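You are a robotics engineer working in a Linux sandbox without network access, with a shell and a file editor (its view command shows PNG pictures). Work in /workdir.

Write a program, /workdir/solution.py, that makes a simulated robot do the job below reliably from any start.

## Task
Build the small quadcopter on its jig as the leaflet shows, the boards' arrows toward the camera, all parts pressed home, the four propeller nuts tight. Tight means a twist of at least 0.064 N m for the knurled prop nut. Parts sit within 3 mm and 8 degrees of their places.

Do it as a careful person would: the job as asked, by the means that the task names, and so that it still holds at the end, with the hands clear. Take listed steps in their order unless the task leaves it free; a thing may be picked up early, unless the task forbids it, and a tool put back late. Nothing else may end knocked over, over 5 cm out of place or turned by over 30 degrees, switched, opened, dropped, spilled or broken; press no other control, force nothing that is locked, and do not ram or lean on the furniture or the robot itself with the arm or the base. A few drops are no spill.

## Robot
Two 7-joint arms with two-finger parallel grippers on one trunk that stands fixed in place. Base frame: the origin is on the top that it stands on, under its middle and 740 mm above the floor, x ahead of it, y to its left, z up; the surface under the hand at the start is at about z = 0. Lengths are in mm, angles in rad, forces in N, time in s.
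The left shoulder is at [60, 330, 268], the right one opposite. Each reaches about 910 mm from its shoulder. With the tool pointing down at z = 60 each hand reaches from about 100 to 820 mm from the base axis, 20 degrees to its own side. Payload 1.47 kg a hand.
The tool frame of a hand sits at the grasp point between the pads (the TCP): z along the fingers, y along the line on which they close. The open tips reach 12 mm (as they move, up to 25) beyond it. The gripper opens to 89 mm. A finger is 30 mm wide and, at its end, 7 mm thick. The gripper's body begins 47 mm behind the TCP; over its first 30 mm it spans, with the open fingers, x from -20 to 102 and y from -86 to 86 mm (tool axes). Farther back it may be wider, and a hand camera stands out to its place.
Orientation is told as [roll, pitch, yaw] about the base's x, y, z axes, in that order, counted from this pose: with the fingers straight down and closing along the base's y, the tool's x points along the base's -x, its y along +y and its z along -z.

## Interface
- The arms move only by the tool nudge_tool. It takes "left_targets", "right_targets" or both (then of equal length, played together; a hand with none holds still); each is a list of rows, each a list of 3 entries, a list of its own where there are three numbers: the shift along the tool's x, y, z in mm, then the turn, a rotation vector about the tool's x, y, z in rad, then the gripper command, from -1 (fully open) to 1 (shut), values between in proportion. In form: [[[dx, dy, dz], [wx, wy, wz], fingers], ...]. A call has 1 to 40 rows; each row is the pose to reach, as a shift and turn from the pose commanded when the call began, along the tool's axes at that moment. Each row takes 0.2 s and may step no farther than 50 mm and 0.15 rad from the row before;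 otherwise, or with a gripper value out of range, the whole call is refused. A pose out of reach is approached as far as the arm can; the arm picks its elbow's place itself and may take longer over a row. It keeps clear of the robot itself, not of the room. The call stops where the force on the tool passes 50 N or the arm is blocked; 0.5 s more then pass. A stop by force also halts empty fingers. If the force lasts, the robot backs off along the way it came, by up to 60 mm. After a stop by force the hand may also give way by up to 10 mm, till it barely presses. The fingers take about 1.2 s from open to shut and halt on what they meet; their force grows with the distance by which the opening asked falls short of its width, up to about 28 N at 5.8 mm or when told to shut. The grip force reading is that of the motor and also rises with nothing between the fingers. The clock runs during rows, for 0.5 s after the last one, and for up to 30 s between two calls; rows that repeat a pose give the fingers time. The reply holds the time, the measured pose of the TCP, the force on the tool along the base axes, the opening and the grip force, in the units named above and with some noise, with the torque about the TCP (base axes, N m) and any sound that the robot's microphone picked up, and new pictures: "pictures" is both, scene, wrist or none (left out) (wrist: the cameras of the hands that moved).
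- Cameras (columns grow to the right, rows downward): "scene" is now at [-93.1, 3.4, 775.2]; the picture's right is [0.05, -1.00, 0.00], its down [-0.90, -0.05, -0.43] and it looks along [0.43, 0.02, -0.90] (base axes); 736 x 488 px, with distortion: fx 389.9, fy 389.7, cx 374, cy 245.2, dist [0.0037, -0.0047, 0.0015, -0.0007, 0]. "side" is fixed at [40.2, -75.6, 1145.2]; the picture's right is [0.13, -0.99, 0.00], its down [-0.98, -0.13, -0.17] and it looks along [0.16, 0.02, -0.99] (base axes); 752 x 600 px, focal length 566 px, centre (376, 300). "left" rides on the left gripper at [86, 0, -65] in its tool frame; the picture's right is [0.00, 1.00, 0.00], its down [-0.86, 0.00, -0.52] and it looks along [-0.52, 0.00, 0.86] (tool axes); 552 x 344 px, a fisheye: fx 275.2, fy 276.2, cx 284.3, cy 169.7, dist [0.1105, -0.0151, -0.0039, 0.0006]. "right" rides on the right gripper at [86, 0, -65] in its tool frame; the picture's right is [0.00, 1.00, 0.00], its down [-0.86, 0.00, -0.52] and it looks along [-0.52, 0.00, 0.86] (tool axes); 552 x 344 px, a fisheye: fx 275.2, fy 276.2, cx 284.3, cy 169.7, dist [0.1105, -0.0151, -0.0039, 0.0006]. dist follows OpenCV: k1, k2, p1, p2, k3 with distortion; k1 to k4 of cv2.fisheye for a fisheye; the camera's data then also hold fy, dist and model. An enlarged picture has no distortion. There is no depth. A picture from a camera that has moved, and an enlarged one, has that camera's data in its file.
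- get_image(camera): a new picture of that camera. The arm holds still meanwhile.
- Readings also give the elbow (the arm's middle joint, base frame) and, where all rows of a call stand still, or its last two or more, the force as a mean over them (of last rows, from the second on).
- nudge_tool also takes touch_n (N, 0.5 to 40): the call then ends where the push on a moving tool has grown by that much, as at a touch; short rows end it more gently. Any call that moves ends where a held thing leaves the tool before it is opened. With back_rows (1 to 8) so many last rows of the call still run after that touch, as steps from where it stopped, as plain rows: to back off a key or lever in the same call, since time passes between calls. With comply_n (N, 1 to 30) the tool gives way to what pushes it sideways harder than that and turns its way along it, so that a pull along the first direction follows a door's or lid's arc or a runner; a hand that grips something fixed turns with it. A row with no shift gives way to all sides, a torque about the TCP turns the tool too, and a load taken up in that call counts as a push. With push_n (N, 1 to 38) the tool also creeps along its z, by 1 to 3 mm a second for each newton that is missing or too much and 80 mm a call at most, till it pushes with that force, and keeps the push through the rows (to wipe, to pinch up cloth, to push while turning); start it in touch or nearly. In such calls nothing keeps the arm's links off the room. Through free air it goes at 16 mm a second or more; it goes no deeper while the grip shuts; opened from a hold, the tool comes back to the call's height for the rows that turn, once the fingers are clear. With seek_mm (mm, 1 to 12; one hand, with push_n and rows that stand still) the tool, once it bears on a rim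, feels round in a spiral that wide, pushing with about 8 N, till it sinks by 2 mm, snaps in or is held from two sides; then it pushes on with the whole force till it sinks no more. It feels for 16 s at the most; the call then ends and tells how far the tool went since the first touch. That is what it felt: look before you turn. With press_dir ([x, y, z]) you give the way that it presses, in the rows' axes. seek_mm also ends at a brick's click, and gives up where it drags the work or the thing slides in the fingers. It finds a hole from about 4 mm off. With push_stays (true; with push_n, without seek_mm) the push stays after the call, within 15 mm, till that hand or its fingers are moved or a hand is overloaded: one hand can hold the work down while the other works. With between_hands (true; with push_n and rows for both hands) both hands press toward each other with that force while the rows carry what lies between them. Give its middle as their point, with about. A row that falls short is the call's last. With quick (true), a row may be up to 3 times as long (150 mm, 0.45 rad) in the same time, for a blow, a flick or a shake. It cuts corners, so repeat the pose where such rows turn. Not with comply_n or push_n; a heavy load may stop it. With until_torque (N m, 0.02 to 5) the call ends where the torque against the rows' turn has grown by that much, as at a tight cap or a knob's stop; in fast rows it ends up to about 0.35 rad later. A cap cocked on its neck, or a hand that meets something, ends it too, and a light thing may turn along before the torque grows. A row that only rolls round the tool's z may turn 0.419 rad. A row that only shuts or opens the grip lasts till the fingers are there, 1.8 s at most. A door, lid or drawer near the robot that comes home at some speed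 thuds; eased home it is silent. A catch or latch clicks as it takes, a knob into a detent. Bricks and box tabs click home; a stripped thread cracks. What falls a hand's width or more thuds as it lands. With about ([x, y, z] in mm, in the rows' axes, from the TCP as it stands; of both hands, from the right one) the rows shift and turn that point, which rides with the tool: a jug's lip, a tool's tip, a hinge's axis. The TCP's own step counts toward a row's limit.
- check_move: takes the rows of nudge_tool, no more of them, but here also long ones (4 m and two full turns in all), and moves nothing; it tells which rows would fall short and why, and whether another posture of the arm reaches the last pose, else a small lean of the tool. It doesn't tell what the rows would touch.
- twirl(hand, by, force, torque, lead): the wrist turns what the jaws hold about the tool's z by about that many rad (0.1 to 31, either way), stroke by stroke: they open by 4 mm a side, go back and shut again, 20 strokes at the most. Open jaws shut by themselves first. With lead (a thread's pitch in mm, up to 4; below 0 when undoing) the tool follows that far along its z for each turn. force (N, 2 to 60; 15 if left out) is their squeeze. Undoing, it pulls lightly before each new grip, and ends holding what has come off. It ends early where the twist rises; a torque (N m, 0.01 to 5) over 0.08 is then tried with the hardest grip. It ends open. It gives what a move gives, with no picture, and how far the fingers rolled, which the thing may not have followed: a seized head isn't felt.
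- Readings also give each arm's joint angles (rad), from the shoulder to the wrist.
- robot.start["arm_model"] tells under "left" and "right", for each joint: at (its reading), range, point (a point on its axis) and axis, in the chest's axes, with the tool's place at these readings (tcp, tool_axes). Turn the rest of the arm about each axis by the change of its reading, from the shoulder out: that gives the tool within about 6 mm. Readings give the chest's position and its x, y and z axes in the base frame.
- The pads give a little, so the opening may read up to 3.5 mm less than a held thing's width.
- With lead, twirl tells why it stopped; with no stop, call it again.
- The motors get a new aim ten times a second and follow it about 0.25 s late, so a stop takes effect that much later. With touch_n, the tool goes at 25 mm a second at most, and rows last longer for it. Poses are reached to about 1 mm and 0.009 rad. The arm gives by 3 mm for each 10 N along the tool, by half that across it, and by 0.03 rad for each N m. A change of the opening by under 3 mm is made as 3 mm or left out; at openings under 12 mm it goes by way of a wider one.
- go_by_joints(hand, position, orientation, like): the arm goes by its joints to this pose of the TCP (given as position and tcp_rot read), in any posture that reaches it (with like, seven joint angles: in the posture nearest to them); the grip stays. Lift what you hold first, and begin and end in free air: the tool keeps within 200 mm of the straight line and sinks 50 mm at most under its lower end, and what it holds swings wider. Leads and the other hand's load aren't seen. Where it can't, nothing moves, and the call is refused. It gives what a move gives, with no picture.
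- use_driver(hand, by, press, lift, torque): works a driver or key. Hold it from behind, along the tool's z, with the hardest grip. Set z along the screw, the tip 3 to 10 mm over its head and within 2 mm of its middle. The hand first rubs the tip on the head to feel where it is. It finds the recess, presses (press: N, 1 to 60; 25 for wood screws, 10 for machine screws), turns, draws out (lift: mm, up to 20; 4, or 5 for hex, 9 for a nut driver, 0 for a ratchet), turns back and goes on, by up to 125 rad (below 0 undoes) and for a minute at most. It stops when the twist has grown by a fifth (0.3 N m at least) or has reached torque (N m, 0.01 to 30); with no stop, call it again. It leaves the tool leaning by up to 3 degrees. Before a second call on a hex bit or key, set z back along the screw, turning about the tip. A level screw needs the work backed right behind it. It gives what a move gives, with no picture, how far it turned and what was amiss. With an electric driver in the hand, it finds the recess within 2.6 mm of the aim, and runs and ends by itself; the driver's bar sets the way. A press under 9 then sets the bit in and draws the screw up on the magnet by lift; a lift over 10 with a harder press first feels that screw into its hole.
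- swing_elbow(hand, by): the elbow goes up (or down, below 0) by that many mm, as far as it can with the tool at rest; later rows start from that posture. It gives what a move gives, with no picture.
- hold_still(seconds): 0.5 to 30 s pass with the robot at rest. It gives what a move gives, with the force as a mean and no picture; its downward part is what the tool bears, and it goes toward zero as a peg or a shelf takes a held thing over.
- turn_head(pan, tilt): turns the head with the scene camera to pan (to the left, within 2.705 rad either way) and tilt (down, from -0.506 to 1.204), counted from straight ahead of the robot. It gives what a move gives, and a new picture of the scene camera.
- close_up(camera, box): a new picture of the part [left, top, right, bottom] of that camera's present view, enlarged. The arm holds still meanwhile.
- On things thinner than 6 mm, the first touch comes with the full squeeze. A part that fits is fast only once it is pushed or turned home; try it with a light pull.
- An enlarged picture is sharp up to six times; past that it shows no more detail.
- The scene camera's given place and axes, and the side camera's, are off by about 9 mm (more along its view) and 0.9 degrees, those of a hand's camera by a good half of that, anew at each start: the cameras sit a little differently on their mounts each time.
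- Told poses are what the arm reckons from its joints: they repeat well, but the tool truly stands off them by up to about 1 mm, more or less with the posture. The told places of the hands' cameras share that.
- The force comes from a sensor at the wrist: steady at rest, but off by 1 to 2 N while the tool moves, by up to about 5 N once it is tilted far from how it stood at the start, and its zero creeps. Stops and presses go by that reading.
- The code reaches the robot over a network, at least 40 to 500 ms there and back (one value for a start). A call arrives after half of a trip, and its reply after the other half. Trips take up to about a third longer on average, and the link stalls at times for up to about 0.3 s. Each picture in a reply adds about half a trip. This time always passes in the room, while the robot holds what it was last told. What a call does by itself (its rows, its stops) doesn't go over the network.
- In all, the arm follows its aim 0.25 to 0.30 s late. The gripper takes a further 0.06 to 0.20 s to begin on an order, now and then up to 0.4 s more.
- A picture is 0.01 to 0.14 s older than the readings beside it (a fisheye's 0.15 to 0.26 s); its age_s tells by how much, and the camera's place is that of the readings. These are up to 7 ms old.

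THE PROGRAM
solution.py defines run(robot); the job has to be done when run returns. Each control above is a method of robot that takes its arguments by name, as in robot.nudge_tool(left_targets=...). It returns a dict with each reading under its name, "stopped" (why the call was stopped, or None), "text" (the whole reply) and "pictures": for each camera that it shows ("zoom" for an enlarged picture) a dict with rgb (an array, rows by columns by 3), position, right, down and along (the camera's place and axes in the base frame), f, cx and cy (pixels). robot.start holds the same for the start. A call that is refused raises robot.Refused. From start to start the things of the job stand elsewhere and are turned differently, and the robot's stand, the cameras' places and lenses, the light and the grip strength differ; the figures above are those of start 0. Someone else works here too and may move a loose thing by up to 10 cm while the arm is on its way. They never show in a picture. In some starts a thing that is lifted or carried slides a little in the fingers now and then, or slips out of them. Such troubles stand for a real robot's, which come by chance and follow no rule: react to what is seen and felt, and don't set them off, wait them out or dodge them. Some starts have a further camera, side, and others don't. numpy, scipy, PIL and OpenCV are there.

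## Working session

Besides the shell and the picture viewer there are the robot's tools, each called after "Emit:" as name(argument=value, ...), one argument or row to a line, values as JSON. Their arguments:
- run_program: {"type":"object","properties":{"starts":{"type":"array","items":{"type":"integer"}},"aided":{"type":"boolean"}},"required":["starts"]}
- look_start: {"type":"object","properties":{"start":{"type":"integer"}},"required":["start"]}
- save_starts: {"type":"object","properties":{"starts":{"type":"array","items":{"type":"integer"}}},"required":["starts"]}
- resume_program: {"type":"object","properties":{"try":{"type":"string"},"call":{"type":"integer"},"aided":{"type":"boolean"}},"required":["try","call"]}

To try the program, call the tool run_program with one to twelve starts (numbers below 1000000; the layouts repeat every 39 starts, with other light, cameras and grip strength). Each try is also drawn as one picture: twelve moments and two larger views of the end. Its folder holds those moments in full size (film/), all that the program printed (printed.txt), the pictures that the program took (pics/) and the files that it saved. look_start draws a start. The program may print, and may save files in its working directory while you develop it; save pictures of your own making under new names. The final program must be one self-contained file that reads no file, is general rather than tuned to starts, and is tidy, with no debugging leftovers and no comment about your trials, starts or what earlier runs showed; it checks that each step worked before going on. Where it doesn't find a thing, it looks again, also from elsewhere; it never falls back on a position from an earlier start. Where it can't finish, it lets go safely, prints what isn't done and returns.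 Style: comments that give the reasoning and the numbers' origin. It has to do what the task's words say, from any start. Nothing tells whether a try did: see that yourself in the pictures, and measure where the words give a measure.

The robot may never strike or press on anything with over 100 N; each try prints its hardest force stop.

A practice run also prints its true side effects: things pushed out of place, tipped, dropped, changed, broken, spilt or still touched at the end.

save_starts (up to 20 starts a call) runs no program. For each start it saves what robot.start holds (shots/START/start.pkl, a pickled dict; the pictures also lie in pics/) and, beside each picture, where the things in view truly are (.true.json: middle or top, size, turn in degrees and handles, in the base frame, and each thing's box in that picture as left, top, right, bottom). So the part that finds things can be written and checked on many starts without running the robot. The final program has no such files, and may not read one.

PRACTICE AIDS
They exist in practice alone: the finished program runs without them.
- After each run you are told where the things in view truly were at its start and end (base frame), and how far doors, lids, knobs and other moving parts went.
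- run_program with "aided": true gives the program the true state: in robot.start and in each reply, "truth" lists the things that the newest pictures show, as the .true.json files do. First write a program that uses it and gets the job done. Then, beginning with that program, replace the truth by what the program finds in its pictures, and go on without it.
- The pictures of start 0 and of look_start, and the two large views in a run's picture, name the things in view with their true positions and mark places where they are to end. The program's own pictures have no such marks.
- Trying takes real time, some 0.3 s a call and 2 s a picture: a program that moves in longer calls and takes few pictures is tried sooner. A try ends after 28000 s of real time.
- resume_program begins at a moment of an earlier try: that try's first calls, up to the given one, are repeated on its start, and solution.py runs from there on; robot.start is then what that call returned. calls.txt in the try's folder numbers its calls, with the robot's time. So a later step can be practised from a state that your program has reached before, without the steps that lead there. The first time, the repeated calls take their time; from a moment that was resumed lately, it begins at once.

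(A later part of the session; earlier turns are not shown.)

```bash
cd /workdir && cat src/58_moving.py src/60_seeing.py
```

```text
# ---------------------------------------------------------------------------------------------
# Getting about. One arm works at a time, while the other waits aside.
# ---------------------------------------------------------------------------------------------

ARM_CHANGE_COST = 4


class Mover:
    def __init__(self, robot):
        self.arms = [Arm(robot, "left"), Arm(robot, "right")]
        self.active = None                  # the arm that is not parked
        self.room = None                    # known after the first look round
        self.failed = []                    # (arm, tool pose) that turned out not to work

    @staticmethod
    def parking(arm):
        """A pose high up beside the robot, out of the head's sight and the other arm's way."""
        side = np.sign(arm.kin.base[1])
        return shift(*(arm.kin.base + [-34, 430 * side, 400])) @ turn(z=0.05 * side) @ FINGERS_DOWN

    def use(self, arm):
        """Makes this the working arm (or none) and parks the other."""
        if self.active not in (None, arm):
            self.travel(self.active, self.parking(self.active))
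        self.active = arm

    @staticmethod
    def hand_points(opening, load=None):
        """Points on the hand and on its load, in the tool frame."""
        points = hand_model(10 * int(opening / 10 + 1), 20)[1][::2]
        return points if load is None else np.vstack([points, load[::4]])

    def raised(self, tool, height):
        """The pose that much higher. Close by the robot's body a tilted hand backs out along its fingers."""
        if min(solid.distance(tool[None, :3, 3])[0] for solid in self.room.plinths) < 70:
            return tool @ shift(z=height / tool[2, 2])
        return shift(z=height) @ tool

    def lifted(self, arm, tool, load=None):
        """The pose above this one at which hand and load pass over all low things."""
        lowest = carry(tool, self.hand_points(arm.opening, load))[:, 2].min()
        return self.raised(tool, max(0.0, TALLEST_NEAR + 13 - lowest))

    def workable(self, arm, tool, opening):
        """Whether the arm can take this pose, with the fingers that far open, and rise from it."""
        for other, pose in self.failed:
            if (other is arm and np.linalg.norm((pose - tool)[:2, 3]) < 30
                    and np.linalg.norm(as_step(inverse(pose) @ tool)[3:]) < 0.5):
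                return False
        poses = tool, self.lifted(arm, tool)
        if any(arm.kin.posture(pose) is None for pose in poses):
            return False
        # Near its body the robot has limits of its own, so it is asked.
        if min(solid.distance(carry(tool, [[0, 0, -60]]))[0] for solid in self.room.robot) > 120:
            return True
        between = [self.raised(tool, height) for height in (15, 45) if tool[2, 3] + height < poses[1][2, 3]]
        return all(arm.is_allowed(pose, opening) for pose in [*poses, *between])

    def arm_cost(self, arm, tool):
        """Changing arms and long turns take time; the ends of the reach and the other arm cramp it.

        So does the head's pole, which the forearm passes at x = -85. An arm that has failed is liked less.
        """
        cost = 0.3 * abs(wrap(heading(tool) - heading(arm.aim))) if arm is self.active else ARM_CHANGE_COST
        forearm = np.linspace(arm.kin.base, tool[:3, 3], 12)
        cost += max(0, 190 - np.hypot(forearm[:, 0] + 85, forearm[:, 1]).min()) / 12
        cost += 2 * sum(other is arm for other, _ in self.failed)
        for other in self.arms:
            reach = np.hypot(*(tool[:3, 3] - other.kin.base)[:2])
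            cost += max(0, 250 - reach) / 20 + max(0, reach - 620) / 25 if other is arm else max(0, 260 - reach) / 14
        return cost

    @staticmethod
    def routes(arm, goal):
        """Ways to a goal as lists of poses: the direct one, then ever higher ones, also drawn in.

        A tilted hand swings out wide as the wrist turns, so it may be set upright for the way.
        """
        def drawn_in(pose):
            out = (pose[:3, 3] - arm.kin.base) * [1, 1, 0]
            return shift(*(380 * unit(out) - out)) @ pose

        yield [goal]
        for height in (190, 260, 340, 410):
            first, last = (shift(z=max(0.0, height - pose[2, 3])) @ pose for pose in (arm.aim, goal))
            if min(lean(first), lean(last)) < np.pi - 0.3:
                yield [shift(*pose[:3, 3]) @ levelled(pose) for pose in (first, last)] + [goal]
            leaving = [], [first], [first, drawn_in(first)], [drawn_in(first)]
            arriving = [], [last], [drawn_in(last), last], [drawn_in(last)]
            for out, back in sorted(itertools.product(leaving, arriving), key=lambda ways: len(ways[0] + ways[1]))[1:]:
                yield out + back + [goal]

    def legs(self, arm, route, points, least):
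        """(pose, posture) for each leg of a route, or None if it passes nearer to something than least.

        Short and upright legs go in a straight line and have no posture; the others go by the joints.
        """
        legs, here, now = [], arm.aim, arm.q
        shares = np.linspace(0.06, 0.94, 12)
        for pose in route:
            way, step = (pose - here)[:3, 3], as_step(inverse(here) @ pose)
            q = next((q for q in (arm.kin.posture(pose, reserve) for reserve in (1.0, 0.2)) if q is not None), None)
            if q is None:
                return None
            straight = np.linalg.norm(way[:2]) < 70 and np.linalg.norm(step[3:]) < 0.3 and abs(q[6] - now[6]) < 1.5
            passed = (here @ as_pose(share * step) if straight else arm.kin.forward(now + share * (q - now))[0]
                      for share in shares)
            if any(self.room.clearance(carry(tool, points)) < least for tool in passed):
                return None
            if np.abs(step).max() > 1e-3:
                legs.append((pose, None if straight else q))
            here, now = pose, q
        return legs

    def travel(self, arm, goal, load=None):
        """Lifts the hand and brings it to a pose in free air."""
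        start = self.lifted(arm, arm.aim, load)
        if start[2, 3] > arm.aim[2, 3] + 6 and not arm.glide(start, pace=30):
            raise Trouble(f"the {arm.side} hand was stopped on its way up")
        points = self.hand_points(arm.opening, load)
        # Where start or goal lie close to something, the way need not keep farther off than they do.
        least = min([8] + [self.room.clearance(carry(pose, points)) - 3 for pose in (arm.aim, goal)])
        plans = (self.legs(arm, route, points, least) for route in self.routes(arm, goal))
        for legs in itertools.islice((legs for legs in plans if legs is not None), 6):
            if all(arm.glide(pose) if q is None else arm.swing(pose, q) for pose, q in legs):
                return
            if arm.reply["stopped"]:
                break
        self.failed.append((arm, goal))
        raise Trouble(f"the {arm.side} hand did not get through")


# ---------------------------------------------------------------------------------------------
# Looking: the head's camera finds things, the hands' cameras measure them.
# ---------------------------------------------------------------------------------------------

LOOK_HEIGHT = 135           # of the TCP for a look from above


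class Lookout:
    """Keeps the Room up to date."""

    def __init__(self, robot, mover):
        self.robot, self.mover, self.room = robot, mover, None
        self.head_view = None
        self.scene_correction, self.scene_wood = np.eye(4), WOOD_RATIOS
        self.unexplored = np.zeros((0, 3))  # points of the table that no camera has made out
        self.dismissed = []                 # sightings of the head that a close look did not bear out

    # The first look round

    def scene_tiles(self, points, count):
        """count by count overlapping enlargements of where the head sees these points."""
        pixels = self.head_view.project(points)
        low, high = np.clip([pixels.min(0), pixels.max(0)], 0, self.head_view.size)
        step = (high - low) / (count + 0.25)
        corners = (low + step * index for index in itertools.product(range(count), repeat=2))
        boxes = (np.r_[corner, np.minimum(corner + 1.25 * step, high)] for corner in corners)
        return [self.robot.close_up(camera="scene", box=box.tolist())["pictures"]["zoom"] for box in boxes]

    def spot_frame(self):
        """Finds the frame with the head's camera, turning the head if need be.

        Gives its pose, the whole picture and an enlarged one of the frame.
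        """
        pan, tilt = self.robot.start["head pan, tilt"]
        for more_pan, more_tilt in ((0, 0), (0, -0.25), (0.6, -0.1), (-0.6, -0.1)):
            picture = self.robot.turn_head(pan=pan + more_pan, tilt=tilt + more_tilt)["pictures"]["scene"]
            self.scene_wood = wood_colour(picture["rgb"])[2]
            self.head_view = View(picture, wood=self.scene_wood)
            doubled = dict(picture, rgb=cv2.resize(picture["rgb"], None, fx=2, fy=2, interpolation=cv2.INTER_CUBIC),
                           **{key: 2 * picture[key] for key in ("f", "cx", "cy")})
            rough = find_frame(View(doubled, wood=self.scene_wood))[1]
            if rough is not None:
                enlarged, = self.scene_tiles(carry(rough, ring_of(140, 0)), 1)
                merit, frame = find_frame(View(enlarged, wood=self.scene_wood))
                if merit > LEAST_MERIT:
                    return frame, picture, enlarged
        raise Trouble("the frame is not to be seen")

    def survey(self):
        """Finds the frame, the leaflet and the parts."""
        mover = self.mover
        for arm in mover.arms:
            # The hands start high up, so they can swing aside at once.
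            arm.swing(mover.parking(arm), arm.kin.posture(mover.parking(arm)))
        rough, picture, enlarged = self.spot_frame()
        bases = [arm.kin.base for arm in mover.arms]
        self.room = mover.room = Room(rough, self.head_view, bases)
        for arm in mover.arms:
            mover.travel(arm, mover.parking(arm))
        tiles = self.scene_tiles(self.room.table_points(40), 3)
        self.take_up(min(mover.arms, key=lambda arm: mover.arm_cost(arm, rough)))
        # The frame as the hand measured it tells how the head's camera is off.
        view, frame = View(enlarged), self.room.frame
        start = rough @ turn(z=np.pi * (frame[:3, 0] @ rough[:3, 0] < 0))
        seen = refine([view], FRAME, frame, (6, 6, 9, 0.012, 0.012, 0.012), view.pose, start, (3, 2, 1.5, 1, 1, 0.7))
        self.scene_correction = frame @ inverse(seen.pose)
        self.head_view = View(picture, self.scene_correction)
        self.room = mover.room = Room(frame, self.head_view, bases)
        self.take_in_scene(tiles)

    def frame_shots(self, arm, height, angles):
        """(tool pose, picture) of the frame with the hand turned by each of these angles."""
        place, shots = self.room.frame[:3, 3], []
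        above = shift(*place[:2], height) @ turn(z=np.arctan2(*(place - arm.kin.base)[1::-1]))
        for angle, aside in zip(angles, (35, -35, 35, -35)):
            tools = (above @ shift(-nearer, aside) @ turn(z=angle + np.pi) @ FINGERS_DOWN for nearer in (0, 50, 100))
            for tool in (tool for tool in tools if self.mover.workable(arm, tool, arm.opening)):
                with contextlib.suppress(Trouble):
                    self.mover.travel(arm, tool)
                    shots.append((arm.pose, arm.photo(place, 120)))
                    break
        return shots

    def take_up(self, arm):
        """Makes this the working arm. The first time, finds how its camera sits, and the frame.

        Four pictures with the hand turned tell the two apart; where they fail, four more are taken.
        """
        room = self.room
        self.mover.use(arm)
        if arm.frame is not None:
            return
        shots = self.frame_shots(arm, 160, (-2.3, -0.8, 0.8, 2.3))
        found = (hand_eye(shots, room.assembly(), room.frame)
                 or hand_eye(shots + self.frame_shots(arm, 210, (1.8, 0.4, -0.4, -1.8)), room.assembly(), room.frame))
        if found is None:
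            raise Trouble(f"the {arm.side} hand's camera cannot make out the frame")
        arm.mount, arm.frame = found
        arm.wood = np.median([wood_colour(picture["rgb"])[2] for _, picture in shots], axis=0)
        room.frame = arm.frame

    # Keeping track of the loose parts

    def take_in(self, views, kinds, barred=()):
        """Looks for these kinds in the views, and forgets parts that are not where they were."""
        room, found, shown = self.room, [], []
        masks = [room.masked(view) for view in views]
        for (view, masked), part in itertools.product(zip(views, masks), room.loose):
            if view.lookup(~masked, part.cloud()[::10]).mean() > 0.8:
                merit, pose = locate(view, part.kind, swivelled(part.kind, part.pose, (-0.1, 0, 0.1)), 12)
                found.append(Part(part.kind, pose, merit))
                shown.append(part)
        room.loose = [part for part in room.loose if part not in shown]
        for kind in [kind for kind in KINDS if kind in kinds or any(p.kind is kind and p.merit < 0.5 for p in found)]:
            for view, masked in zip(views, masks):
                found += sightings(view, kind, lambda points: room.on_table(points) & ~view.lookup(masked, points))
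        # A large part that convinces goes first, since a patch on it may look like a small one.
        for part in sorted(found, key=lambda part: -part.merit - (part.merit > FAIR_MERIT and part.kind.radius > 25)):
            rivals = room.loose + [other for other in barred if other.kind is part.kind]
            if (part.merit > LEAST_MERIT and room.on_table(part.centre()[None])[0]
                    and not any(overlap(part, other) for other in rivals)):
                room.add(part)

    def take_in_scene(self, tiles):
        room = self.room
        views = [View(picture, self.scene_correction, wood=self.scene_wood) for picture in tiles]
        self.take_in(views, KINDS, self.dismissed)
        room.overviews, room.last_sight = [room.sight(view) for view in views], None
        points = room.table_points(12)
        self.unexplored = points[~np.any([view.lookup(room.known(view), points) for view in views], axis=0)]

    def look_down_on(self, point, dislike, height=LOOK_HEIGHT):
        """Brings a hand camera over a point and gives its arm. dislike rates a place of the camera."""
        mover, options = self.mover, []
        for arm, yaw, back in itertools.product(mover.arms, np.arange(16) * np.pi / 8, (0, 60, -50, 125)):
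            tool = shift(point[0], point[1], height) @ turn(z=yaw) @ FINGERS_DOWN @ shift(back)
            eye = (tool @ HAND_CAMERA)[:3, 3]
            # A camera that stands back looks between the fingers.
            opening = max(arm.opening, 50) if back > 0 else arm.opening
            if not self.room.hidden(np.array([point]), eye)[0]:
                options.append((mover.arm_cost(arm, tool) + abs(back) / 40 + dislike(eye), arm, tool, opening))
        possible = ((arm, tool, opening) for _, arm, tool, opening in sorted(options, key=lambda option: option[0])
                    if self.room.clearance(carry(tool, mover.hand_points(opening))) > 15
                    and mover.workable(arm, tool, opening))
        for arm, tool, opening in itertools.islice(possible, 4):
            try:
                self.take_up(arm)
                mover.travel(arm, tool)
                if opening > arm.opening:
                    arm.set_opening(opening)
                return arm
            except Trouble as trouble:
                print(f"Trying another view: {trouble}.")
        raise Trouble("no hand camera gets there")

    def look_round(self, arm, point, radius, kind):
        view = arm.view(point, radius)
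        self.take_in([view], [kind] + self.room.wanting())
        self.room.last_sight = self.room.sight(view)
        return view

    def explore(self, kind):
        """Looks with a hand at a patch of table that has not been made out; large and near ones first."""
        room, points = self.room, self.unexplored
        sizes = spatial.KDTree(points).query_ball_point(points, 40, return_length=True)
        aim = points[np.argmax(sizes - np.linalg.norm(points - room.frame[:3, 3], axis=1) / 8)]
        apart = np.linalg.norm(points - aim, axis=1)
        done = apart < 110
        try:
            arm = self.look_down_on(aim, lambda eye: 30 * room.hidden(points[done], eye).mean(), height=220)
            view = self.look_round(arm, aim, 160, kind)
            # A part at the edge of what is hidden may show too little of itself.
            blocked = ~view.shows(view.project(points)) | room.hidden(points, view.eye, view.screens)
            done &= (apart < 25) | (spatial.KDTree(points[blocked]).query(points)[0] > 20)
        except Trouble as trouble:
            print(f"A patch of the table stays unseen: {trouble}.")
        self.unexplored = points[~done]

    def find(self, kind):
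        """A loose part of this kind, measured.

        If none is known, the head looks again. Then come the doubtful sightings, and the patches
        of the table that the head cannot make out; and all that once more.
        """
        mover, scans = self.mover, 0
        for _ in range(80):
            known = [part for part in self.room.loose if part.kind is kind and (scans or part.merit > FAIR_MERIT)]
            if known:
                try:
                    return self.examine(min(known, key=lambda part: mover.arm_cost(mover.active or mover.arms[0], part.pose)
                                            - 100 * min(part.merit, 0.7)))
                except Trouble as trouble:
                    print(f"Looking on: {trouble}.")
            elif scans and len(self.unexplored):
                self.explore(kind)
            elif scans < 2:
                self.dismissed = [] if scans else self.dismissed
                mover.use(None)
                self.take_in_scene(self.scene_tiles(self.room.table_points(40), 3))
                scans += 1
            else:
                break
        raise Hopeless(f"no {kind.name} is to be seen")

    def examine(self, part):
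        """Measures a loose part and its surroundings from close by; gives it as it is now."""
        if part.measured:
            return part
        kind, place = part.kind, part.centre()
        try:
            arm = self.look_down_on(place, self.dislike_for(part, []))
            self.look_round(arm, place, 110, kind)
            found = [other for other in self.room.loose
                     if other.kind is kind and (other.merit > FAIR_MERIT or kind is ANTENNA)
                     and np.linalg.norm(other.centre() - place) < 25]
            if not found:
                raise Trouble(f"the {kind.name} is not where it was seen")
            part, views = found[0], []
            for _ in range(4):
                if views:
                    arm = self.look_down_on(part.centre(), self.dislike_for(part, views))
                views.append(arm.view(part.centre(), kind.radius + 10))
                if measure(part, views):
                    part.measured = True
                    return part
            raise Trouble(f"the {kind.name} cannot be made out")
        except Trouble:
            self.dismissed.append(part)
            self.room.loose = [other for other in self.room.loose if other.kind is not kind or not overlap(other, part)]
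            raise

    def dislike_for(self, part, views):
        """A look should show the whole part, and another one another side.

        The LED of a lying receiver may be on any of its four narrow faces, which show on a slant.
        """
        centre, cloud = part.centre(), part.cloud()[::20]
        faces = np.vstack([part.pose[:3, 1:3].T, -part.pose[:3, 1:3].T])

        def dislike(eye):
            sights = unit(np.array([eye] + [view.eye for view in views]) - centre)
            cost = 40 * self.room.hidden(cloud, eye).mean() + 4 * np.sum(unit(sights[1:, :2]) @ unit(sights[0, :2]))
            if part.kind is RECEIVER and part.is_lying():
                cost += 10 * np.clip((0.4 - (sights @ faces.T).max(0)) / 0.2, 0, 1).sum()
            return cost
        return dislike
```

```bash
cd /workdir && cat src/70_planning.py
```

```text
# ---------------------------------------------------------------------------------------------
# Choosing how to take a part and where to set it.
# ---------------------------------------------------------------------------------------------

MARGINS = (5.0, 0.0), (2.5, 3.0)    # room for each finger beside the part, and what it costs
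RELEASE_MARGIN = 2.5
TIPPED = np.radians(12)             # a part stood up is let go this far from upright; it rights itself
EASY_COST = 14                      # beyond it, a way round by a free spot of the table is weighed too
SKEW_COST = 8
FINISHED_RADIUS = 135               # of the quadcopter with its guards
ANTENNA_HEAD = 58.2                 # from the antenna's foot to the middle of its head, where it is taken

# pose: the tool's, in the part's axes. width: the part's, between the pads.
Grip = collections.namedtuple("Grip", "cost pose width")


def finger_pose(width, x, z, tilt):
    """The tool's pose with the +x corner of its tips at (x, 0, z), tilted about y."""
    return shift(x, 0, z) @ turn(y=tilt) @ FINGERS_DOWN @ shift(FINGER_HALF_WIDTH, 0, -tip_reach(width))


def sides_as_it_lies(part):
    """The level pose on the table under where the part is taken, and its sides (see Kind) about that."""
    kind = part.kind
    if not part.is_lying():
        return np.eye(4), kind.sides
    foot = shift(kind.cloud[:, 0].max(), 0, ANTENNA_HEAD if kind is ANTENNA else kind.middle[2]) @ turn(y=-np.pi / 2)
    return foot, all_round(2 if kind is ANTENNA else 4, kind.sides[0][1], 0.9)


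def upright_grips(part):
    """The grips from straight above. The receiver sits so near a standoff that some take it off centre."""
    foot, sides = sides_as_it_lies(part)
    return [Grip(0.2 * abs(aside) + (width - sides[0][1]) / 15,
                 foot @ turn(z=angle) @ finger_pose(width, FINGER_HALF_WIDTH + aside, tips, 0), width)
            for angle, width, tips in sides for aside in ((0, -2.5, 2.5) if part.kind is RECEIVER else (0,))]


def fetching_grips(part):
    """All grips that serve to fetch a part from an awkward place, as by an arm's base or the head's post.

    They may be tilted, off centre, or askew, so that the part turns as the pads close on it.
    """
    foot, sides = sides_as_it_lies(part)
    ways = [((width - sides[0][1]) / 15, foot @ turn(z=angle), width, tips) for angle, width, tips in sides]
    for angle in np.arange(24) * np.pi / 12:
        x, y, _ = carry(inverse(foot @ turn(z=angle)), part.kind.cloud).T
        y = y[np.abs(x) < FINGER_HALF_WIDTH + 2]
        if np.ptp(y) < 1.5 * sides[0][1] and all(abs(wrap(angle - side[0])) > 0.1 for side in sides):
            ways.append((SKEW_COST, foot @ turn(z=angle) @ shift(y=(y.min() + y.max()) / 2), np.ceil(np.ptp(y)), 1.2))
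    # A tilted finger is centred on the part 5 mm above its low corner.
    return upright_grips(part) + [
        Grip(cost + 12 * tilt + 12 * aside / sides[0][1],
             middle @ finger_pose(width, 5 / np.tan(2 * tilt) + aside, tips, tilt) @ turn(z=flip), width)
        for (cost, middle, width, tips), tilt, aside, flip
        in itertools.product(ways, (0.2, 0.35, 0.5, 0.65, 0.85), (0, 6, 11, 15), (0, np.pi))
        if aside < (sides[0][1] / 2 - 2 if cost < SKEW_COST else 7)]


def raising_grips(kind, slants):
    """The grips that stand up a part lying on its +x side; slant is the tool's angle from the part's z."""
    grips, width = [], kind.sides[0][1]
    for slant, flip in itertools.product(slants, (0, np.pi)):
        depth = kind.cloud[:, 0].max() - 0.8
        if kind is ANTENNA:
            along = ANTENNA_HEAD - depth / np.tan(2 * slant)
        else:
            # The tips' other corner has to clear the table when the part stands.
            along = (2 * FINGER_HALF_WIDTH * np.sin(slant - TIPPED) + 0.7) / np.cos(TIPPED)
        grips.append(Grip(5 * abs(slant - slants[0]), finger_pose(width, depth, along, -slant) @ turn(z=flip), width))
    return grips


class Move:
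    """An arm takes a part with a grip, opened by margin a side, and sets it at goal."""

    def __init__(self, cost, arm, part, grip, margin, goal):
        self.cost, self.arm, self.part, self.margin, self.goal = cost, arm, part, margin, goal
        self.kind, self.grip, self.width = part.kind, grip.pose, grip.width
        self.after = goal                   # how a part that is set on the table comes to rest
        self.seat = self.on_frame = None    # for a move onto the frame: the goal in the frame's axes


class Planner:
    def __init__(self, mover):
        self.mover, self.room = mover, mover.room

    def picks(self, part, grips):
        """(cost, arm, grip, margin) for each way to take a part, the cheapest first.

        Weighing the risk takes time, so it waits till a way comes up. The result can be copied.
        """
        mover, room, pose = self.mover, self.room, part.pose
        cloud = room.cloud_near(part.centre(), [part])
        ways = list(itertools.product(grips, MARGINS, mover.arms))
        queue = sorted((grip.cost + dearer + mover.arm_cost(arm, pose @ grip.pose), False, i)
                       for i, (grip, (_, dearer), arm) in enumerate(ways))

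        def in_order():
            while queue and queue[0][0] < np.inf:
                cost, weighed, i = heapq.heappop(queue)
                grip, (margin, _), arm = ways[i]
                tool, opening = pose @ grip.pose, grip.width + 2 * margin
                if not weighed:
                    heapq.heappush(queue, (cost + room.risk(tool, opening, grip.width, cloud), True, i))
                elif mover.workable(arm, tool, opening):
                    yield cost, arm, grip, margin
        return itertools.tee(in_order(), 1)[0]

    def best_move(self, part, picks, goals):
        """The cheapest move of a part to one of these poses, which lie at one place; or None."""
        mover, room, known, best, rivals = self.mover, self.room, {}, None, 0
        cloud = room.cloud_near(carry(goals[0], part.kind.middle), [part])

        def setting_cost(arm, grip, goal):
            tool = goal @ grip.pose
            key = grip.width, *np.rint(tool[:3] * [20, 20, 20, 1]).ravel()
            if key not in known:
                known[key] = room.risk(tool, grip.width + 2 * RELEASE_MARGIN, grip.width, cloud)
            return known[key] + mover.arm_cost(arm, tool) - ARM_CHANGE_COST * (arm is not mover.active)

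        for cost, arm, grip, margin in itertools.islice(copy.copy(picks), 60):
            if best and (cost > best.cost or rivals > 5):
                break
            rivals += best is not None
            for more, goal in sorted(((setting_cost(arm, grip, goal), goal) for goal in goals), key=lambda e: e[0]):
                if cost + more >= (best.cost if best else np.inf):
                    break
                if mover.workable(arm, goal @ grip.pose, grip.width + 2 * RELEASE_MARGIN):
                    best = Move(cost + more, arm, part, grip, margin, goal)
        return best

    def to_seat(self, part, seat):
        """The move onto a seat. The antenna is taken on a slant, so that the hand can raise it."""
        grips = raising_grips(part.kind, (0.55, 0.68)) if part.is_lying() else upright_grips(part)
        if part.kind is DECK:
            # Only fingers that close across it fit into its pocket afterwards.
            grips = [grip for grip in grips if grip.width == DECK.sides[0][1]]
        move = self.best_move(part, self.picks(part, grips), [self.room.frame @ pose for pose in seat.poses])
        if move:
            move.seat, move.on_frame = seat, inverse(self.room.frame) @ move.goal
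        return move

    def free_spots(self, part):
        """The table's roomiest spots in easy reach, apart from one another."""
        mover, room = self.mover, self.room
        points = room.table_points(12)
        taken = np.vstack([points[~room.seen_free(points)]] + [other.cloud()[::10] for other in room.likely()])
        from_frame = np.linalg.norm(points - room.frame[:3, 3], axis=1)
        roominess = np.min([spatial.KDTree(taken[:, :2]).query(points[:, :2])[0], from_frame - FINISHED_RADIUS]
                           + [solid.distance(points) for solid in room.rack.values()]
                           + [solid.distance(points) - 60 for solid in room.tall], axis=0)
        costs = from_frame / 100 - np.minimum(roominess, part.kind.radius + 45) / 8
        # Beside and behind the head's post the arms hardly get through.
        costs[(roominess < part.kind.radius + 12) | (points[:, 0] < 140)] = np.inf
        for i in np.flatnonzero(costs < np.inf):
            costs[i] += min(mover.arm_cost(arm, shift(*points[i])) for arm in mover.arms)
        for _ in range(5):
            spot = points[costs.argmin()]
            if costs.min() < np.inf:
                yield spot * [1, 1, 0]
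            costs[np.linalg.norm(points - spot, axis=1) < 90] = np.inf

    def to_table(self, part, seat=None, stand_up=False):
        """A move to a free spot. With a seat, the part can go on from there, which counts in the cost."""
        kind = part.kind
        if stand_up:
            edge = shift(kind.cloud[:, 0].max())
            grips, let_go, rest = raising_grips(kind, (0.7, 0.83)), edge @ turn(y=TIPPED) @ inverse(edge), np.eye(4)
        else:
            grips, let_go = fetching_grips(part), kind.rests[0] if part.is_lying() else np.eye(4)
            rest = let_go
        picks, origin, best = self.picks(part, grips), shift(*-carry(rest, kind.middle)[:2]), None
        if next(copy.copy(picks), None) is None:
            return None
        spots = [[shift(*spot) @ turn(z=angle) @ origin @ let_go for angle in np.arange(12) * np.pi / 6]
                 for spot in self.free_spots(part)]
        # The spots take turns, each time with the part turned another way.
        for count, goals in enumerate(spots * 12):
            move = self.best_move(part, picks, goals) if goals else None
            goals[:] = [goal for goal in goals if move and goal is not move.goal]
            if move:
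                move.after = move.goal @ inverse(let_go) @ rest
                onward = self.cost_from(part, move.after, seat) if seat else 0
                move.cost += onward
                if move.cost < (best.cost if best else np.inf):
                    best = move
                if onward < EASY_COST or (best and count > 8):
                    break
        return best

    def direct_move(self, part, seat):
        """The move to the seat, or the one that stands the part up if it has to stand first."""
        if part.is_lying() and part.kind is not ANTENNA:
            return self.to_table(part, seat, stand_up=True)
        return self.to_seat(part, seat)

    def cost_from(self, part, pose, seat):
        """What the way to its seat would cost if the part lay at this pose."""
        now, part.pose = part.pose, pose
        move = self.direct_move(part, seat)
        part.pose = now
        return move.cost if move else np.inf

    def next_move(self, part, seat, attempt):
        """The move that brings a part to its seat, or nearer to that; or None.

        A detour has to gain more with each attempt, lest the part wander from spot to spot.
        """
        move = self.direct_move(part, seat)
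        if move is None or move.cost > EASY_COST:
            detour = self.to_table(part, seat)
            if detour and (move is None or detour.cost < move.cost - 6 - 4 * attempt):
                move = detour
        return move

    def neighbours(self, part, within):
        """The loose parts that lie within that many mm of this one, seen from above; the nearest first."""
        tree = spatial.KDTree(part.cloud()[:, :2])
        gaps = [(tree.query(other.cloud()[:, :2], distance_upper_bound=within)[0].min(), other)
                for other in self.room.likely() if other is not part and self.room.needed(other.kind)]
        return [other for gap, other in sorted(gaps, key=lambda entry: entry[0]) if gap < within]

    def crowding(self, seat):
        """The loose parts that a part on this seat would touch or shut in."""
        future = Part(seat.kind, self.room.frame @ seat.poses[0])
        touched, near = self.neighbours(future, 4), self.neighbours(future, 25)
        self.room.mounted.append(Part(seat.kind, seat.poses[0]))
        crowded = [other for other in near
                   if other in touched or not any(self.picks(other, upright_grips(other)))]
        self.room.mounted.pop()
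        return crowded
```

```bash
cd /workdir && cat src/75_handling.py src/80_job.py; cat dev/hooks.py
```

```text
# ---------------------------------------------------------------------------------------------
# Handling a part: every step is checked by the fingers, the wrist's force or a picture.
# ---------------------------------------------------------------------------------------------

TIGHT = 0.064               # N m, as the task asks
THREAD_PITCH = 0.8          # of the M5 shafts


class Hands:
    def __init__(self, mover, lookout):
        self.mover, self.lookout, self.room = mover, lookout, mover.room
        self.held = None                    # the Move whose part has left the table and not arrived

    # Taking and carrying

    @staticmethod
    def holds(move):
        """The pads give, so the opening reads up to 3.5 mm under the part's width. One taken askew may turn."""
        if move.arm.squeeze < 8:
            move.arm.set_opening(0)
        return move.kind.sides[0][1] - 4.5 < move.arm.width < move.width + 1.5

    def check_hold(self, move):
        if not self.holds(move):
            raise Trouble(f"the {move.kind.name} has slipped out")

    def ban(self, move, tool, reason):
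        """Keeps the planner from choosing this pose of the hand again."""
        self.mover.failed.append((move.arm, tool))
        raise Trouble(reason)

    def pick(self, move):
        arm, part, kind, raised = move.arm, move.part, move.kind, self.mover.raised
        tool, opening = part.pose @ move.grip, move.width + 2 * move.margin
        part.measured = False               # whatever happens now, it needs a new look afterwards
        self.lookout.take_up(arm)
        self.mover.travel(arm, self.mover.lifted(arm, tool))
        arm.set_opening(opening)
        if not arm.can_glide(tool):
            self.ban(move, tool, f"the {arm.side} arm cannot get down to the {kind.name}")
        # A last look from just above, in the posture of the grasp, takes out the arm's own error
        # and shows whether someone has moved the part meanwhile.
        tips = carry(tool, hand_model(move.width, move.width)[1])[:, 2].min()
        rise = max(part.cloud()[:, 2].max(), 20) + 12 - tips
        if not arm.glide(raised(tool, rise), pace=25):
            self.ban(move, tool, f"the hand was stopped above the {kind.name}")
        view = arm.view(part.centre(), kind.radius + 8)
        slack = 1.5, 1.5, 0.2, 0.002, 0.002, 0.01 if kind.period else 0.001
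        fit = best_fit(view, kind.shape, [part.pose], 4, slack)
        if fit.share < 0.5:
            raise Trouble(f"the {kind.name} has moved")
        part.pose = fit.pose
        tool = part.pose @ move.grip
        arm.glide(raised(tool, rise - 7), pace=10)
        if not arm.glide(tool, pace=2.5, touch_n=4):
            if arm.pose[2, 3] - tool[2, 3] > 2:
                self.ban(move, tool, f"the fingers met something beside the {kind.name}")
            arm.glide(shift(z=1.0) @ arm.pose)
        arm.set_opening(0)
        if not self.holds(move):
            arm.set_opening(opening)
            self.ban(move, tool, f"the fingers missed the {kind.name}")
        # The pads centre the part between them; along x and z it is where it lay.
        move.grip = move.grip @ shift(*(inverse(tool) @ arm.pose)[:3, 3] * [1, 0, 1])
        self.room.loose.remove(part)
        self.held = move
        arm.glide(raised(arm.aim, 14), pace=5)
        self.check_hold(move)

    def carry_over(self, move, height):
        """Carries the part to that height above its goal."""
        arm, tool, load = move.arm, move.goal @ move.grip, carry(inverse(move.grip), move.kind.cloud)
        self.mover.travel(arm, self.mover.lifted(arm, tool, load), load)
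        self.check_hold(move)
        arrived = arm.glide(self.mover.raised(tool, height), pace=5, touch_n=8)
        self.check_hold(move)
        if not arrived:
            self.ban(move, tool, f"the {move.kind.name} was stopped on its way down")

    @staticmethod
    def measure_grip(move, view, drops=(0, 2, 4, 7)):
        """Finds in a picture how the part sits in the fingers; it may have slid or swung there."""
        arm = move.arm
        pads, expected = arm.pose @ shift(z=tip_reach(move.width) - 5), arm.pose @ inverse(move.grip)
        poses = [shift(z=-drop) @ pads @ turn(y=swing) @ inverse(pads) @ expected
                 for drop in drops for swing in (0, -0.07, 0.07, -0.15, 0.15, -0.23, 0.23)]
        if move.kind is ANTENNA:
            # Hanging by its head, it swings far more readily than it slides.
            fits = [refine([view], ANTENNA.shape, expected, (1.2, 0.5, 1.2, 0.01, 0.1, 0.002), pads, start)
                    for start in poses[:21]]
            fit = max(fits, key=lambda fit: fit.share)
        else:
            # Its height is known from where it lay, and that tells how far along the sight it is.
            fit = best_fit(view, move.kind.shape, poses, 3, (1.0, 0.5, 0.2, 0.004, 0.008, 0.005), pads)
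        if fit.share > 0.4:
            move.grip = inverse(fit.pose) @ arm.pose

    # Setting down on the table

    def put_down(self, move, insist=False):
        arm, part = move.arm, move.part
        self.carry_over(move, 25)
        self.measure_grip(move, arm.view(carry(arm.pose @ inverse(move.grip), move.kind.middle), move.kind.radius + 8))
        tool = move.goal @ move.grip
        arm.glide(self.mover.raised(tool, 8), pace=10)
        if not arm.glide(shift(z=-1.5) @ tool, pace=0.8, touch_n=2.5):
            if arm.pose[2, 3] - tool[2, 3] > 4 and not insist:
                self.ban(move, tool, f"something lies under the {move.kind.name}")
            arm.glide(shift(z=0.5) @ arm.pose)
        arm.set_opening(move.width + 2 * move.margin)
        self.held, part.pose = None, move.after
        self.room.loose.append(part)
        arm.glide(self.mover.raised(arm.aim, 35), pace=12)

    def recover(self):
        """Empties the hand after a trouble: puts the part back, or notes where it must have fallen."""
        move = self.held
        if move is None:
            return
        arm, part = move.arm, move.part
        arm.set_opening(0)
        if self.holds(move):
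            move.goal = move.after = part.pose
            try:
                self.put_down(move, insist=True)
                return
            except Trouble:
                if self.holds(move):
                    raise
        way = carry(arm.pose @ inverse(move.grip), move.kind.middle) - part.centre()
        self.room.loose.append(Part(move.kind, shift(*way[:2]) @ part.pose))
        self.held, self.mover.failed = None, []

    # Mounting

    def align(self, move):
        """Measures the part in the fingers and its seat in one picture, so that the camera's error cancels."""
        arm, kind = move.arm, move.kind
        held, mouth = carry(arm.pose @ inverse(move.grip), kind.middle), move.goal[:3, 3] + [0, 0, move.seat.entry]
        view = arm.view((held + mouth) / 2, max(kind.radius + np.linalg.norm(held - mouth) / 2, 36))
        self.measure_grip(move, view)
        view.screens += placed(kind.shape, arm.pose @ inverse(move.grip))
        slack = 1, 1, 0.4, 0.001, 0.001, 0.002
        frame = refine([view], self.room.assembly(), arm.frame, slack, shift(*move.goal[:3, 3])).pose
        move.goal = frame @ move.on_frame

    def height_on_seat(self, move, expected):
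        """How far above its place a picture shows the part; inf if it does not show it there."""
        arm, kind = move.arm, move.kind
        view = arm.view(carry(move.goal, kind.middle), max(kind.radius + 10, 36))
        view.screens += placed(self.room.assembly(), move.goal @ inverse(move.on_frame))
        poses = [shift(z=height) @ move.goal for height in (expected, *np.arange(0, move.seat.entry + 2, 2.5))]
        fit = best_fit(view, kind.shape, poses, 1.5, (0.5, 0.5, 1.5, 0.01, 0.01, 0.03 if kind.period else 0.001))
        return fit.pose[2, 3] - move.goal[2, 3] if fit.share > 0.4 else np.inf

    def is_beside_seat(self, move):
        """The antenna can slide off its socket's rim and come down as far outside, 10 mm off its axis."""
        arm = move.arm
        if move.kind is not ANTENNA:
            return False
        view = arm.view(carry(move.goal, ANTENNA.middle), ANTENNA.radius + 12)
        view.screens += placed(self.room.assembly(), move.goal @ inverse(move.on_frame))
        self.measure_grip(move, view, drops=[0])
        return np.linalg.norm((arm.pose @ inverse(move.grip) - move.goal)[:2, 3]) > 5

    def clear_of(self, move, height):
        """Lifts the open fingers till their tips are that high above the part's place."""
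        rise = move.goal[2, 3] + height - move.arm.lowest()
        if rise > 1:
            move.arm.glide(shift(z=rise) @ move.arm.aim, pace=8)

    def insert(self, move):
        """Leads the part onto its seat and lets go.

        A picture is least sure along its sight, so further tries are shifted that way.
        """
        arm, seat, kind = move.arm, move.seat, move.kind
        self.carry_over(move, seat.entry + 14)
        for offset in (0, 1.1, -1.1, 0, 2.2, -2.2):
            self.align(move)
            tool = shift(*levelled(arm.aim)[:3, 0] * offset) @ move.goal @ move.grip
            arm.glide(shift(z=seat.entry + 3) @ tool, pace=5)
            arm.heard_snap = False
            # The arm gives under the push, so the aim lies deeper.
            if arm.glide(shift(z=-2 - 0.7 * seat.push) @ tool, pace=1.2, touch_n=seat.push):
                arm.glide(shift(z=arm.pose[2, 3] - tool[2, 3]) @ tool, pace=4)
            self.check_hold(move)
            if arm.pose[2, 3] - tool[2, 3] < seat.let_go and not self.is_beside_seat(move):
                arm.set_opening(move.width + 2 * RELEASE_MARGIN)
                self.clear_of(move, kind.press[0] + 5.5 if kind.press else kind.cloud[:, 2].max() + 11)
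                if self.height_on_seat(move, seat.rest) < seat.rest + 2.5:
                    self.held = None
                    return
                arm.glide(shift(z=seat.rest) @ tool, pace=2.5, touch_n=4)
                arm.set_opening(0)
            print(f"The {kind.name} did not go down; leading it on anew.")
            arm.glide(shift(z=seat.entry + 14) @ tool, pace=5)
            self.check_hold(move)
        raise Trouble(f"the {kind.name} does not go onto its seat")

    @staticmethod
    def upright_over(move, height, opening):
        """The tool's pose with the fingers straight down and their tips that high above the part's place."""
        aside = (move.goal @ inverse(move.on_frame))[:3, 0] * move.seat.aside
        return shift(*move.goal[:3, 3] + aside + [0, 0, height + tip_reach(opening)]) @ levelled(move.arm.aim)

    def press(self, move):
        """Presses the part with the fingertips, harder step by step, till it snaps past its catch.

        The catches take 17 to 28 N. The arm gives on a slant, so each step takes back the drift.
        """
        arm = move.arm
        ready, home = (self.upright_over(move, height, 0) for height in move.kind.press)
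        arm.glide(shift(z=max(5.5, arm.lowest() - move.goal[2, 3] - move.kind.press[0])) @ ready, pace=15)
        arm.glide(ready, pace=5)
        arm.set_opening(0)
        arm.glide(shift(z=5.5) @ home, pace=3)
        idle, aim = arm.force, home
        for _ in range(12):
            push = arm.force - idle
            aim = shift(*(home - arm.pose)[:2, 3] + 0.15 * push[:2], -np.clip((40 - push[2]) / 5, 1.5, 3.5)) @ aim
            arm.glide(aim, pace=1.5)
            left = arm.pose[2, 3] - home[2, 3]
            if arm.heard_snap or arm.reply["stopped"] or (arm.force - idle)[2] > 36 or left < -3:
                break
        arm.glide(shift(z=left) @ home, pace=4)
        if arm.width > 5:
            arm.set_opening(move.width + 2 * RELEASE_MARGIN)
        arm.glide(shift(z=6.5) @ ready, pace=5)

    def snap_in(self, move):
        """Presses a part till it is heard to snap in. Failing that, a picture has to show it down."""
        for _ in range(3):
            if move.arm.heard_snap:
                return
            self.press(move)
        if not move.arm.heard_snap:
            move.arm.set_opening(FULL_OPENING / 2)
            if self.height_on_seat(move, 0) > 2.5:
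                raise Hopeless(f"the {move.kind.name} cannot be pressed home")
            print(f"The {move.kind.name} is down, but was not heard to snap in.")

    def bears_twist(self, move):
        """Turns a nut on in small steps with the hardest grip. Tells whether it took the twist asked for."""
        arm = move.arm
        idle = arm.twist
        arm.set_opening(0)
        for _ in range(16):
            # A step adds 0.02 to 0.1 N m on a nut that is down.
            arm.glide(*[arm.aim @ turn(z=0.012)] * 3)
            if arm.twist - idle > 1.3 * TIGHT:
                break
        tight = arm.twist - idle > 1.3 * TIGHT
        arm.set_opening(move.width + 8)
        return tight

    def tighten(self, move):
        """Tightens a nut. The fingers follow the thread and start anew each time, to stay off the blades."""
        arm = move.arm
        for _ in range(6):
            arm.glide(self.upright_over(move, 6.5, move.width), opening=move.width + 8, pace=8)
            if arm.twirl(by=31, force=15, torque=1.17 * TIGHT, lead=THREAD_PITCH):
                arm.glide(self.upright_over(move, 4, move.width), pace=8)
                if self.bears_twist(move):
                    self.clear_of(move, 25)
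                    if self.height_on_seat(move, 0) < 2.5:
                        return
        raise Hopeless("the nut does not run down tight")


# ---------------------------------------------------------------------------------------------
# The job.
# ---------------------------------------------------------------------------------------------

class Job:
    def __init__(self, robot):
        self.mover = Mover(robot)
        self.lookout = Lookout(robot, self.mover)
        self.planner = self.hands = None

    def survey(self):
        self.lookout.survey()
        self.planner, self.hands = Planner(self.mover), Hands(self.mover, self.lookout)

    def clear_away(self, parts):
        """The move that takes the first of these parts that can be gripped to a free spot, or None."""
        moves = (self.planner.to_table(self.lookout.examine(part)) for part in parts)
        return next(filter(None, moves), None)

    def next_move(self, seat, attempt):
        """The next move toward having a part on this seat. What is in the way goes first."""
        planner = self.planner
        move = self.clear_away(planner.crowding(seat))
        if move is None:
            part = self.lookout.find(seat.kind)
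            leaning_on_it = [other for other in planner.neighbours(part, 2) if other.kind is ANTENNA]
            move = (self.clear_away(leaning_on_it) or planner.next_move(part, seat, attempt)
                    or self.clear_away(planner.neighbours(part, 40)))
            if move is None:
                part.measured, self.mover.failed = False, []
                raise Trouble(f"the {seat.kind.name} cannot be gripped")
        return move

    def bring(self, seat):
        """Brings a part onto a seat and gives that move."""
        self.mover.failed = []
        for attempt in range(20):
            try:
                move = self.next_move(seat, attempt)
                self.hands.pick(move)
                if move.seat:
                    self.hands.insert(move)
                    return move
                self.hands.put_down(move)
            except Trouble as trouble:
                print(f"Trying anew: {trouble}.")
                self.hands.recover()
        raise Hopeless(f"the {seat.kind.name} cannot be brought to its seat")

    def mount(self, seat):
        move = self.bring(seat)
        if seat.kind.press:
            self.hands.snap_in(move)
        if seat.kind is NUT:
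            self.hands.tighten(move)
        self.mover.room.mounted.append(Part(seat.kind, move.on_frame))

    def withdraw(self):
        """Sets down what is still held and parks the working arm."""
        if self.hands:
            self.hands.recover()
            self.mover.use(None)


def run(robot):
    job, to_do = Job(robot), list(SEATS)
    try:
        job.survey()
        while to_do:
            job.mount(to_do[0])
            print(f"Mounted: {to_do.pop(0).name}.")
    except (Trouble, Hopeless, robot.Refused) as reason:
        print(f"Stopping, since {reason}. Not done: {'; '.join(seat.name for seat in to_do)}.")
    try:
        job.withdraw()
    except (Trouble, robot.Refused) as reason:
        print(f"The hand is not parked, since {reason}.")


# ---- development hooks ----
import os, pickle, time, sys
np.set_printoptions(precision=2, suppress=True, linewidth=170)
os.makedirs('dbg', exist_ok=True)
LOG = open('log.txt', 'a'); START = int(os.getcwd().split('start')[-1]) if 'start' in os.getcwd() else -1
class Logged:
    def __init__(s, robot, n=0, start=None): s._r = robot; s.n = n; s.start = start or robot.start; s.Refused = robot.Refused; s.t = 0; s.t0 = time.time(); s.truth = None
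    def __getstate__(s): return {'n': s.n, 'start': s.start, 'truth': None}
    def __getattr__(s, name):
        if name.startswith('_'): raise AttributeError(name)
        f = getattr(s._r, name)
        def call(**k):
            try: r = f(**k)
            except s.Refused as e: log('REFUSED', name, e); raise
            s.n += 1
            s.t = r.get('time_s', s.t)
            if r.get('truth'): s.truth = r['truth']
            extra = [l for l in r['text'].split('\n') if l and not l.startswith(('left', 'right', 'chest', 'head', 'time_s', 'picture', 'truth')) and name not in ('close_up', 'turn_head', 'check_move') and 'every row is in reach' not in l and not ('touch_n' in k and 'has grown' in l)]
            if extra: log(name, [e[:170] for e in extra])
            if name == 'check_move' and 'short' in r['text'] and sys._getframe(1).f_code.co_name == 'can_glide': log(r['text'])
            return r
        return call
R = None
def log(*a): _print(f'[{R.n} {R.t:.0f}s {time.time()-R.t0:.0f}r]', *a, flush=True, file=LOG)
_print = print
def print(*a):
    log('>>>>', *a)
    if not a[0].startswith('Mounted'): _print(a[0][:200])
def overlay(view, items, name):
    im = np.clip(view.rgb * min(2.5, 110 / view.rgb.mean()), 0, 255).astype(np.uint8)
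    for shape, pose in items:
        for u, v in view.edges_of(shape, pose, 1.0)[1]: cv2.circle(im, (int(u * 16), int(v * 16)), 10, (0, 255, 255), -1, cv2.LINE_AA, 4)
    cv2.imwrite(f'dbg/{R.n:04d}_{name}.jpg', im[..., ::-1])
DEG = np.array([1, 1, 1, 57.3, 57.3, 57.3])
def logfit(who, fit, view, shape, pose, axes, more=''):
    ax = shift(*pose[:3, 3]) if axes is None else axes
    log(f'  fit {who} {fit.share:.2f}', as_step(inverse(ax) @ fit.pose @ inverse(pose) @ ax) * DEG, more); overlay(view, [(shape, fit.pose)], who)
_refine, _best_fit = refine, best_fit
def refine(views, shape, pose, slack, axes=None, *a, **k):
    fit = _refine(views, shape, pose, slack, axes, *a, **k); who = sys._getframe(1).f_code.co_name
    if who not in ('hand_eye', 'best_fit', '<listcomp>', 'measure_grip'): logfit(who, fit, views[-1], shape, pose, axes)
    return fit
def best_fit(view, shape, poses, reach, slack, axes=None):
    fit = _best_fit(view, shape, poses, reach, slack, axes); who = sys._getframe(1).f_code.co_name
    kind = next(k for k in KINDS if k.shape is shape)
    logfit(who, fit, view, shape, poses[0], axes, f'colour {colour_share(view, kind, fit.pose):.2f}')
    pickle.dump(dict(pose=view.pose, kind=KINDS.index(kind), poses=poses, reach=reach, slack=slack, axes=axes, who=who, wood=view.wood,
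                     screens=[(s.is_round, s.pose, s.half, s.bore, s.edges) for s in view.screens], f=view.f, centre=view.centre,
                     jpg=cv2.imencode('.png', view.rgb.astype(np.uint8))[1]), open(f'dbg/{R.n:04d}_{who}.pkl', 'wb'))
    return fit
_mg = Hands.measure_grip
def mg(move, view, **k):
    arm = move.arm; before = arm.pose @ inverse(move.grip); _mg(move, view, **k); after = arm.pose @ inverse(move.grip); pads = arm.pose @ shift(z=tip_reach(move.width) - 5)
    if move.kind is ANTENNA:
        share = _refine([view], ANTENNA.shape, after, [.001] * 6, reaches=(.4,)).share
        logfit('antenna', Fit(after, share, None), view, ANTENNA.shape, before, pads, f'tip {(after - before)[:3, 3]} off goal {(after - move.goal)[:3, 3]}')
        pickle.dump(dict(pose=view.pose, kind=KINDS.index(ANTENNA), poses=[before], axes=pads, wood=view.wood, truth=R.truth, after=after,
                     screens=[(s.is_round, s.pose, s.half, s.bore, s.edges) for s in view.screens], f=view.f, centre=view.centre,
                     jpg=cv2.imencode('.png', view.rgb.astype(np.uint8))[1]), open(f'dbg/{R.n:04d}_antenna.pkl', 'wb'))
    for t in R.truth or []:
        c = carry(after, move.kind.middle)
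        if np.linalg.norm(c - t['centre']) < 15: log('    truth', t['name'], 'error', c - t['centre'], 'tilt', t.get('tilt'), 'est', round(lean(after) * 57.3, 1))
Hands.measure_grip = staticmethod(mg)
def traced(owner, name, show):
    f = getattr(owner, name) if not isinstance(owner, dict) else owner[name]
    static = not isinstance(owner, dict) and isinstance(owner.__dict__[name], staticmethod)
    def g(*a, **k):
        t = time.time(); r = f(*a, **k); x = show(r, *a, **k)
        if x is not None: log(name, x, f'({time.time()-t:.0f}r)')
        return r
    if isinstance(owner, dict): owner[name] = g
    else: setattr(owner, name, staticmethod(g) if static else g)
def brief(p): return f"{p.kind.name[:4]}{np.rint(p.centre()).astype(int).tolist()}{p.merit*100:.0f}".replace(' ', '')
def movetext(m): return m and f"{m.arm.side} {brief(m.part)} cost {m.cost:.1f} w {m.width} margin {m.margin} lean {np.pi-lean(m.part.pose@m.grip):.2f}->{np.pi-lean(m.goal@m.grip):.2f} goal {m.goal[:3,3]} {'seat' if m.seat else 'TABLE'}"
def glidetext(r, arm, *poses, **k):
    f = sys._getframe(2)
    if f.f_code.co_name == 'press' and 'idle' in f.f_locals:
        home = f.f_locals['home']; return f"    press {r} aim {(poses[-1] - home)[:3, 3]} at {(arm.pose - home)[:3, 3]} rot {as_step(arm.pose @ inverse(home))[3:] * 57.3} F {arm.force - f.f_locals['idle']} w {arm.width} {arm.reply['stopped'] or ''}"
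    if 'touch_n' in k or not r:
        return f"    {'ok  ' if r else 'stop'} touch {k.get('touch_n')} off {(arm.pose - poses[-1])[:3, 3]} F {arm.reply[arm.side + '_ft_force']} w {arm.width} sq {arm.squeeze}"
    if len(poses) == 3: return f'    twist {arm.twist} w {arm.width}'
traced(globals(), 'hand_eye', lambda r, *a: 'FAILED' if r is None else (as_step(inverse(HAND_CAMERA) @ r[0] @ HAND_CAMERA) * DEG, r[1][:3, 3], round(heading(r[1]) * 57.3, 2)))
traced(globals(), 'arrow_turn', lambda r, *a: round(float(r[0]), 2))
traced(globals(), 'led_turn', lambda r, *a: round(float(r[0]), 2))
traced(Lookout, 'take_in_scene', lambda r, b, *a: ' '.join(brief(p) for p in sorted(b.room.loose, key=lambda p: p.kind.name)))
traced(Lookout, 'look_round', lambda r, b, arm, pt, *a: f'{arm.side} {np.rint(pt)} ' + ' '.join(brief(p) for p in b.room.loose if np.linalg.norm(p.centre() - pt) < 140))
traced(Job, 'next_move', lambda r, *a: movetext(r) or 'none')
traced(Hands, 'pick', lambda r, j, m: f'width {m.arm.width} force {m.arm.squeeze}')
traced(Arm, 'glide', glidetext)
traced(Arm, 'swing', lambda r, arm, pose, q: None if r else f'FAILED to {pose[:3, 3]} at {arm.pose[:3, 3]}')
traced(Arm, 'twirl', lambda r, arm, **k: f'{r} at {arm.pose[:3, 3]}')
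class P(pickle.Pickler):
    def persistent_id(s, o):
        if isinstance(o, Kind): return ('k', KINDS.index(o))
        if isinstance(o, Seat): return ('s', SEATS.index(o))
        if isinstance(o, type) and o.__name__ in globals() and globals()[o.__name__] is o: return ('c', o.__name__)
class U(pickle.Unpickler):
    def persistent_load(s, i): return KINDS[i[1]] if i[0] == 'k' else SEATS[i[1]] if i[0] == 's' else globals()[i[1]]
def checkpoint(job, i):
    room = job.mover.room
    for v in [x[0] for x in room.overviews + ([room.last_sight] if room.last_sight else [])]:
        v._fields, v._tints, v.rgb, v.smooth = {}, None, None, None
    job.lookout.head_view._fields, job.lookout.head_view._tints = {}, None
    P(open(f'dbg/state_{R.n}.pkl', 'wb')).dump((job, i))
    log('==== step', i, SEATS[i].name if i < len(SEATS) else 'end')
def begin(robot, resume):
    global R
    if resume:
        job, i = U(open(f'/workdir/runs/{resume[0]}/dbg/state_{resume[1]}.pkl', 'rb')).load(); R = job.lookout.robot
        R._r, R.Refused, R.t, R.t0 = robot, robot.Refused, 0, time.time()
        for a in job.mover.arms: a.heard_snap = False
        return job, i
    R = Logged(robot); job = Job(R); job.survey()
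    return job, 0
RESUME, STEPS = None, range(20)
def run(robot):
    job, first = begin(robot, RESUME)
    try:
        for i in STEPS:
            if i >= first: checkpoint(job, i); job.mount(SEATS[i])
    except (Trouble, Hopeless, robot.Refused) as reason:
        print(f'STOPPING at {i}: {reason}')
    try: job.withdraw()
    except Trouble as e: print(f'NOT PARKED {e}')
    log('==== end')
_nos = set()
traced(Arm, 'is_allowed', lambda r, arm, p, o: None if r or len(arm.allowed) in _nos or _nos.add(len(arm.allowed)) else f'NO {arm.side} {o} {p[:3, 3]} z {p[:3, 2]} x {p[:3, 0]}')
```

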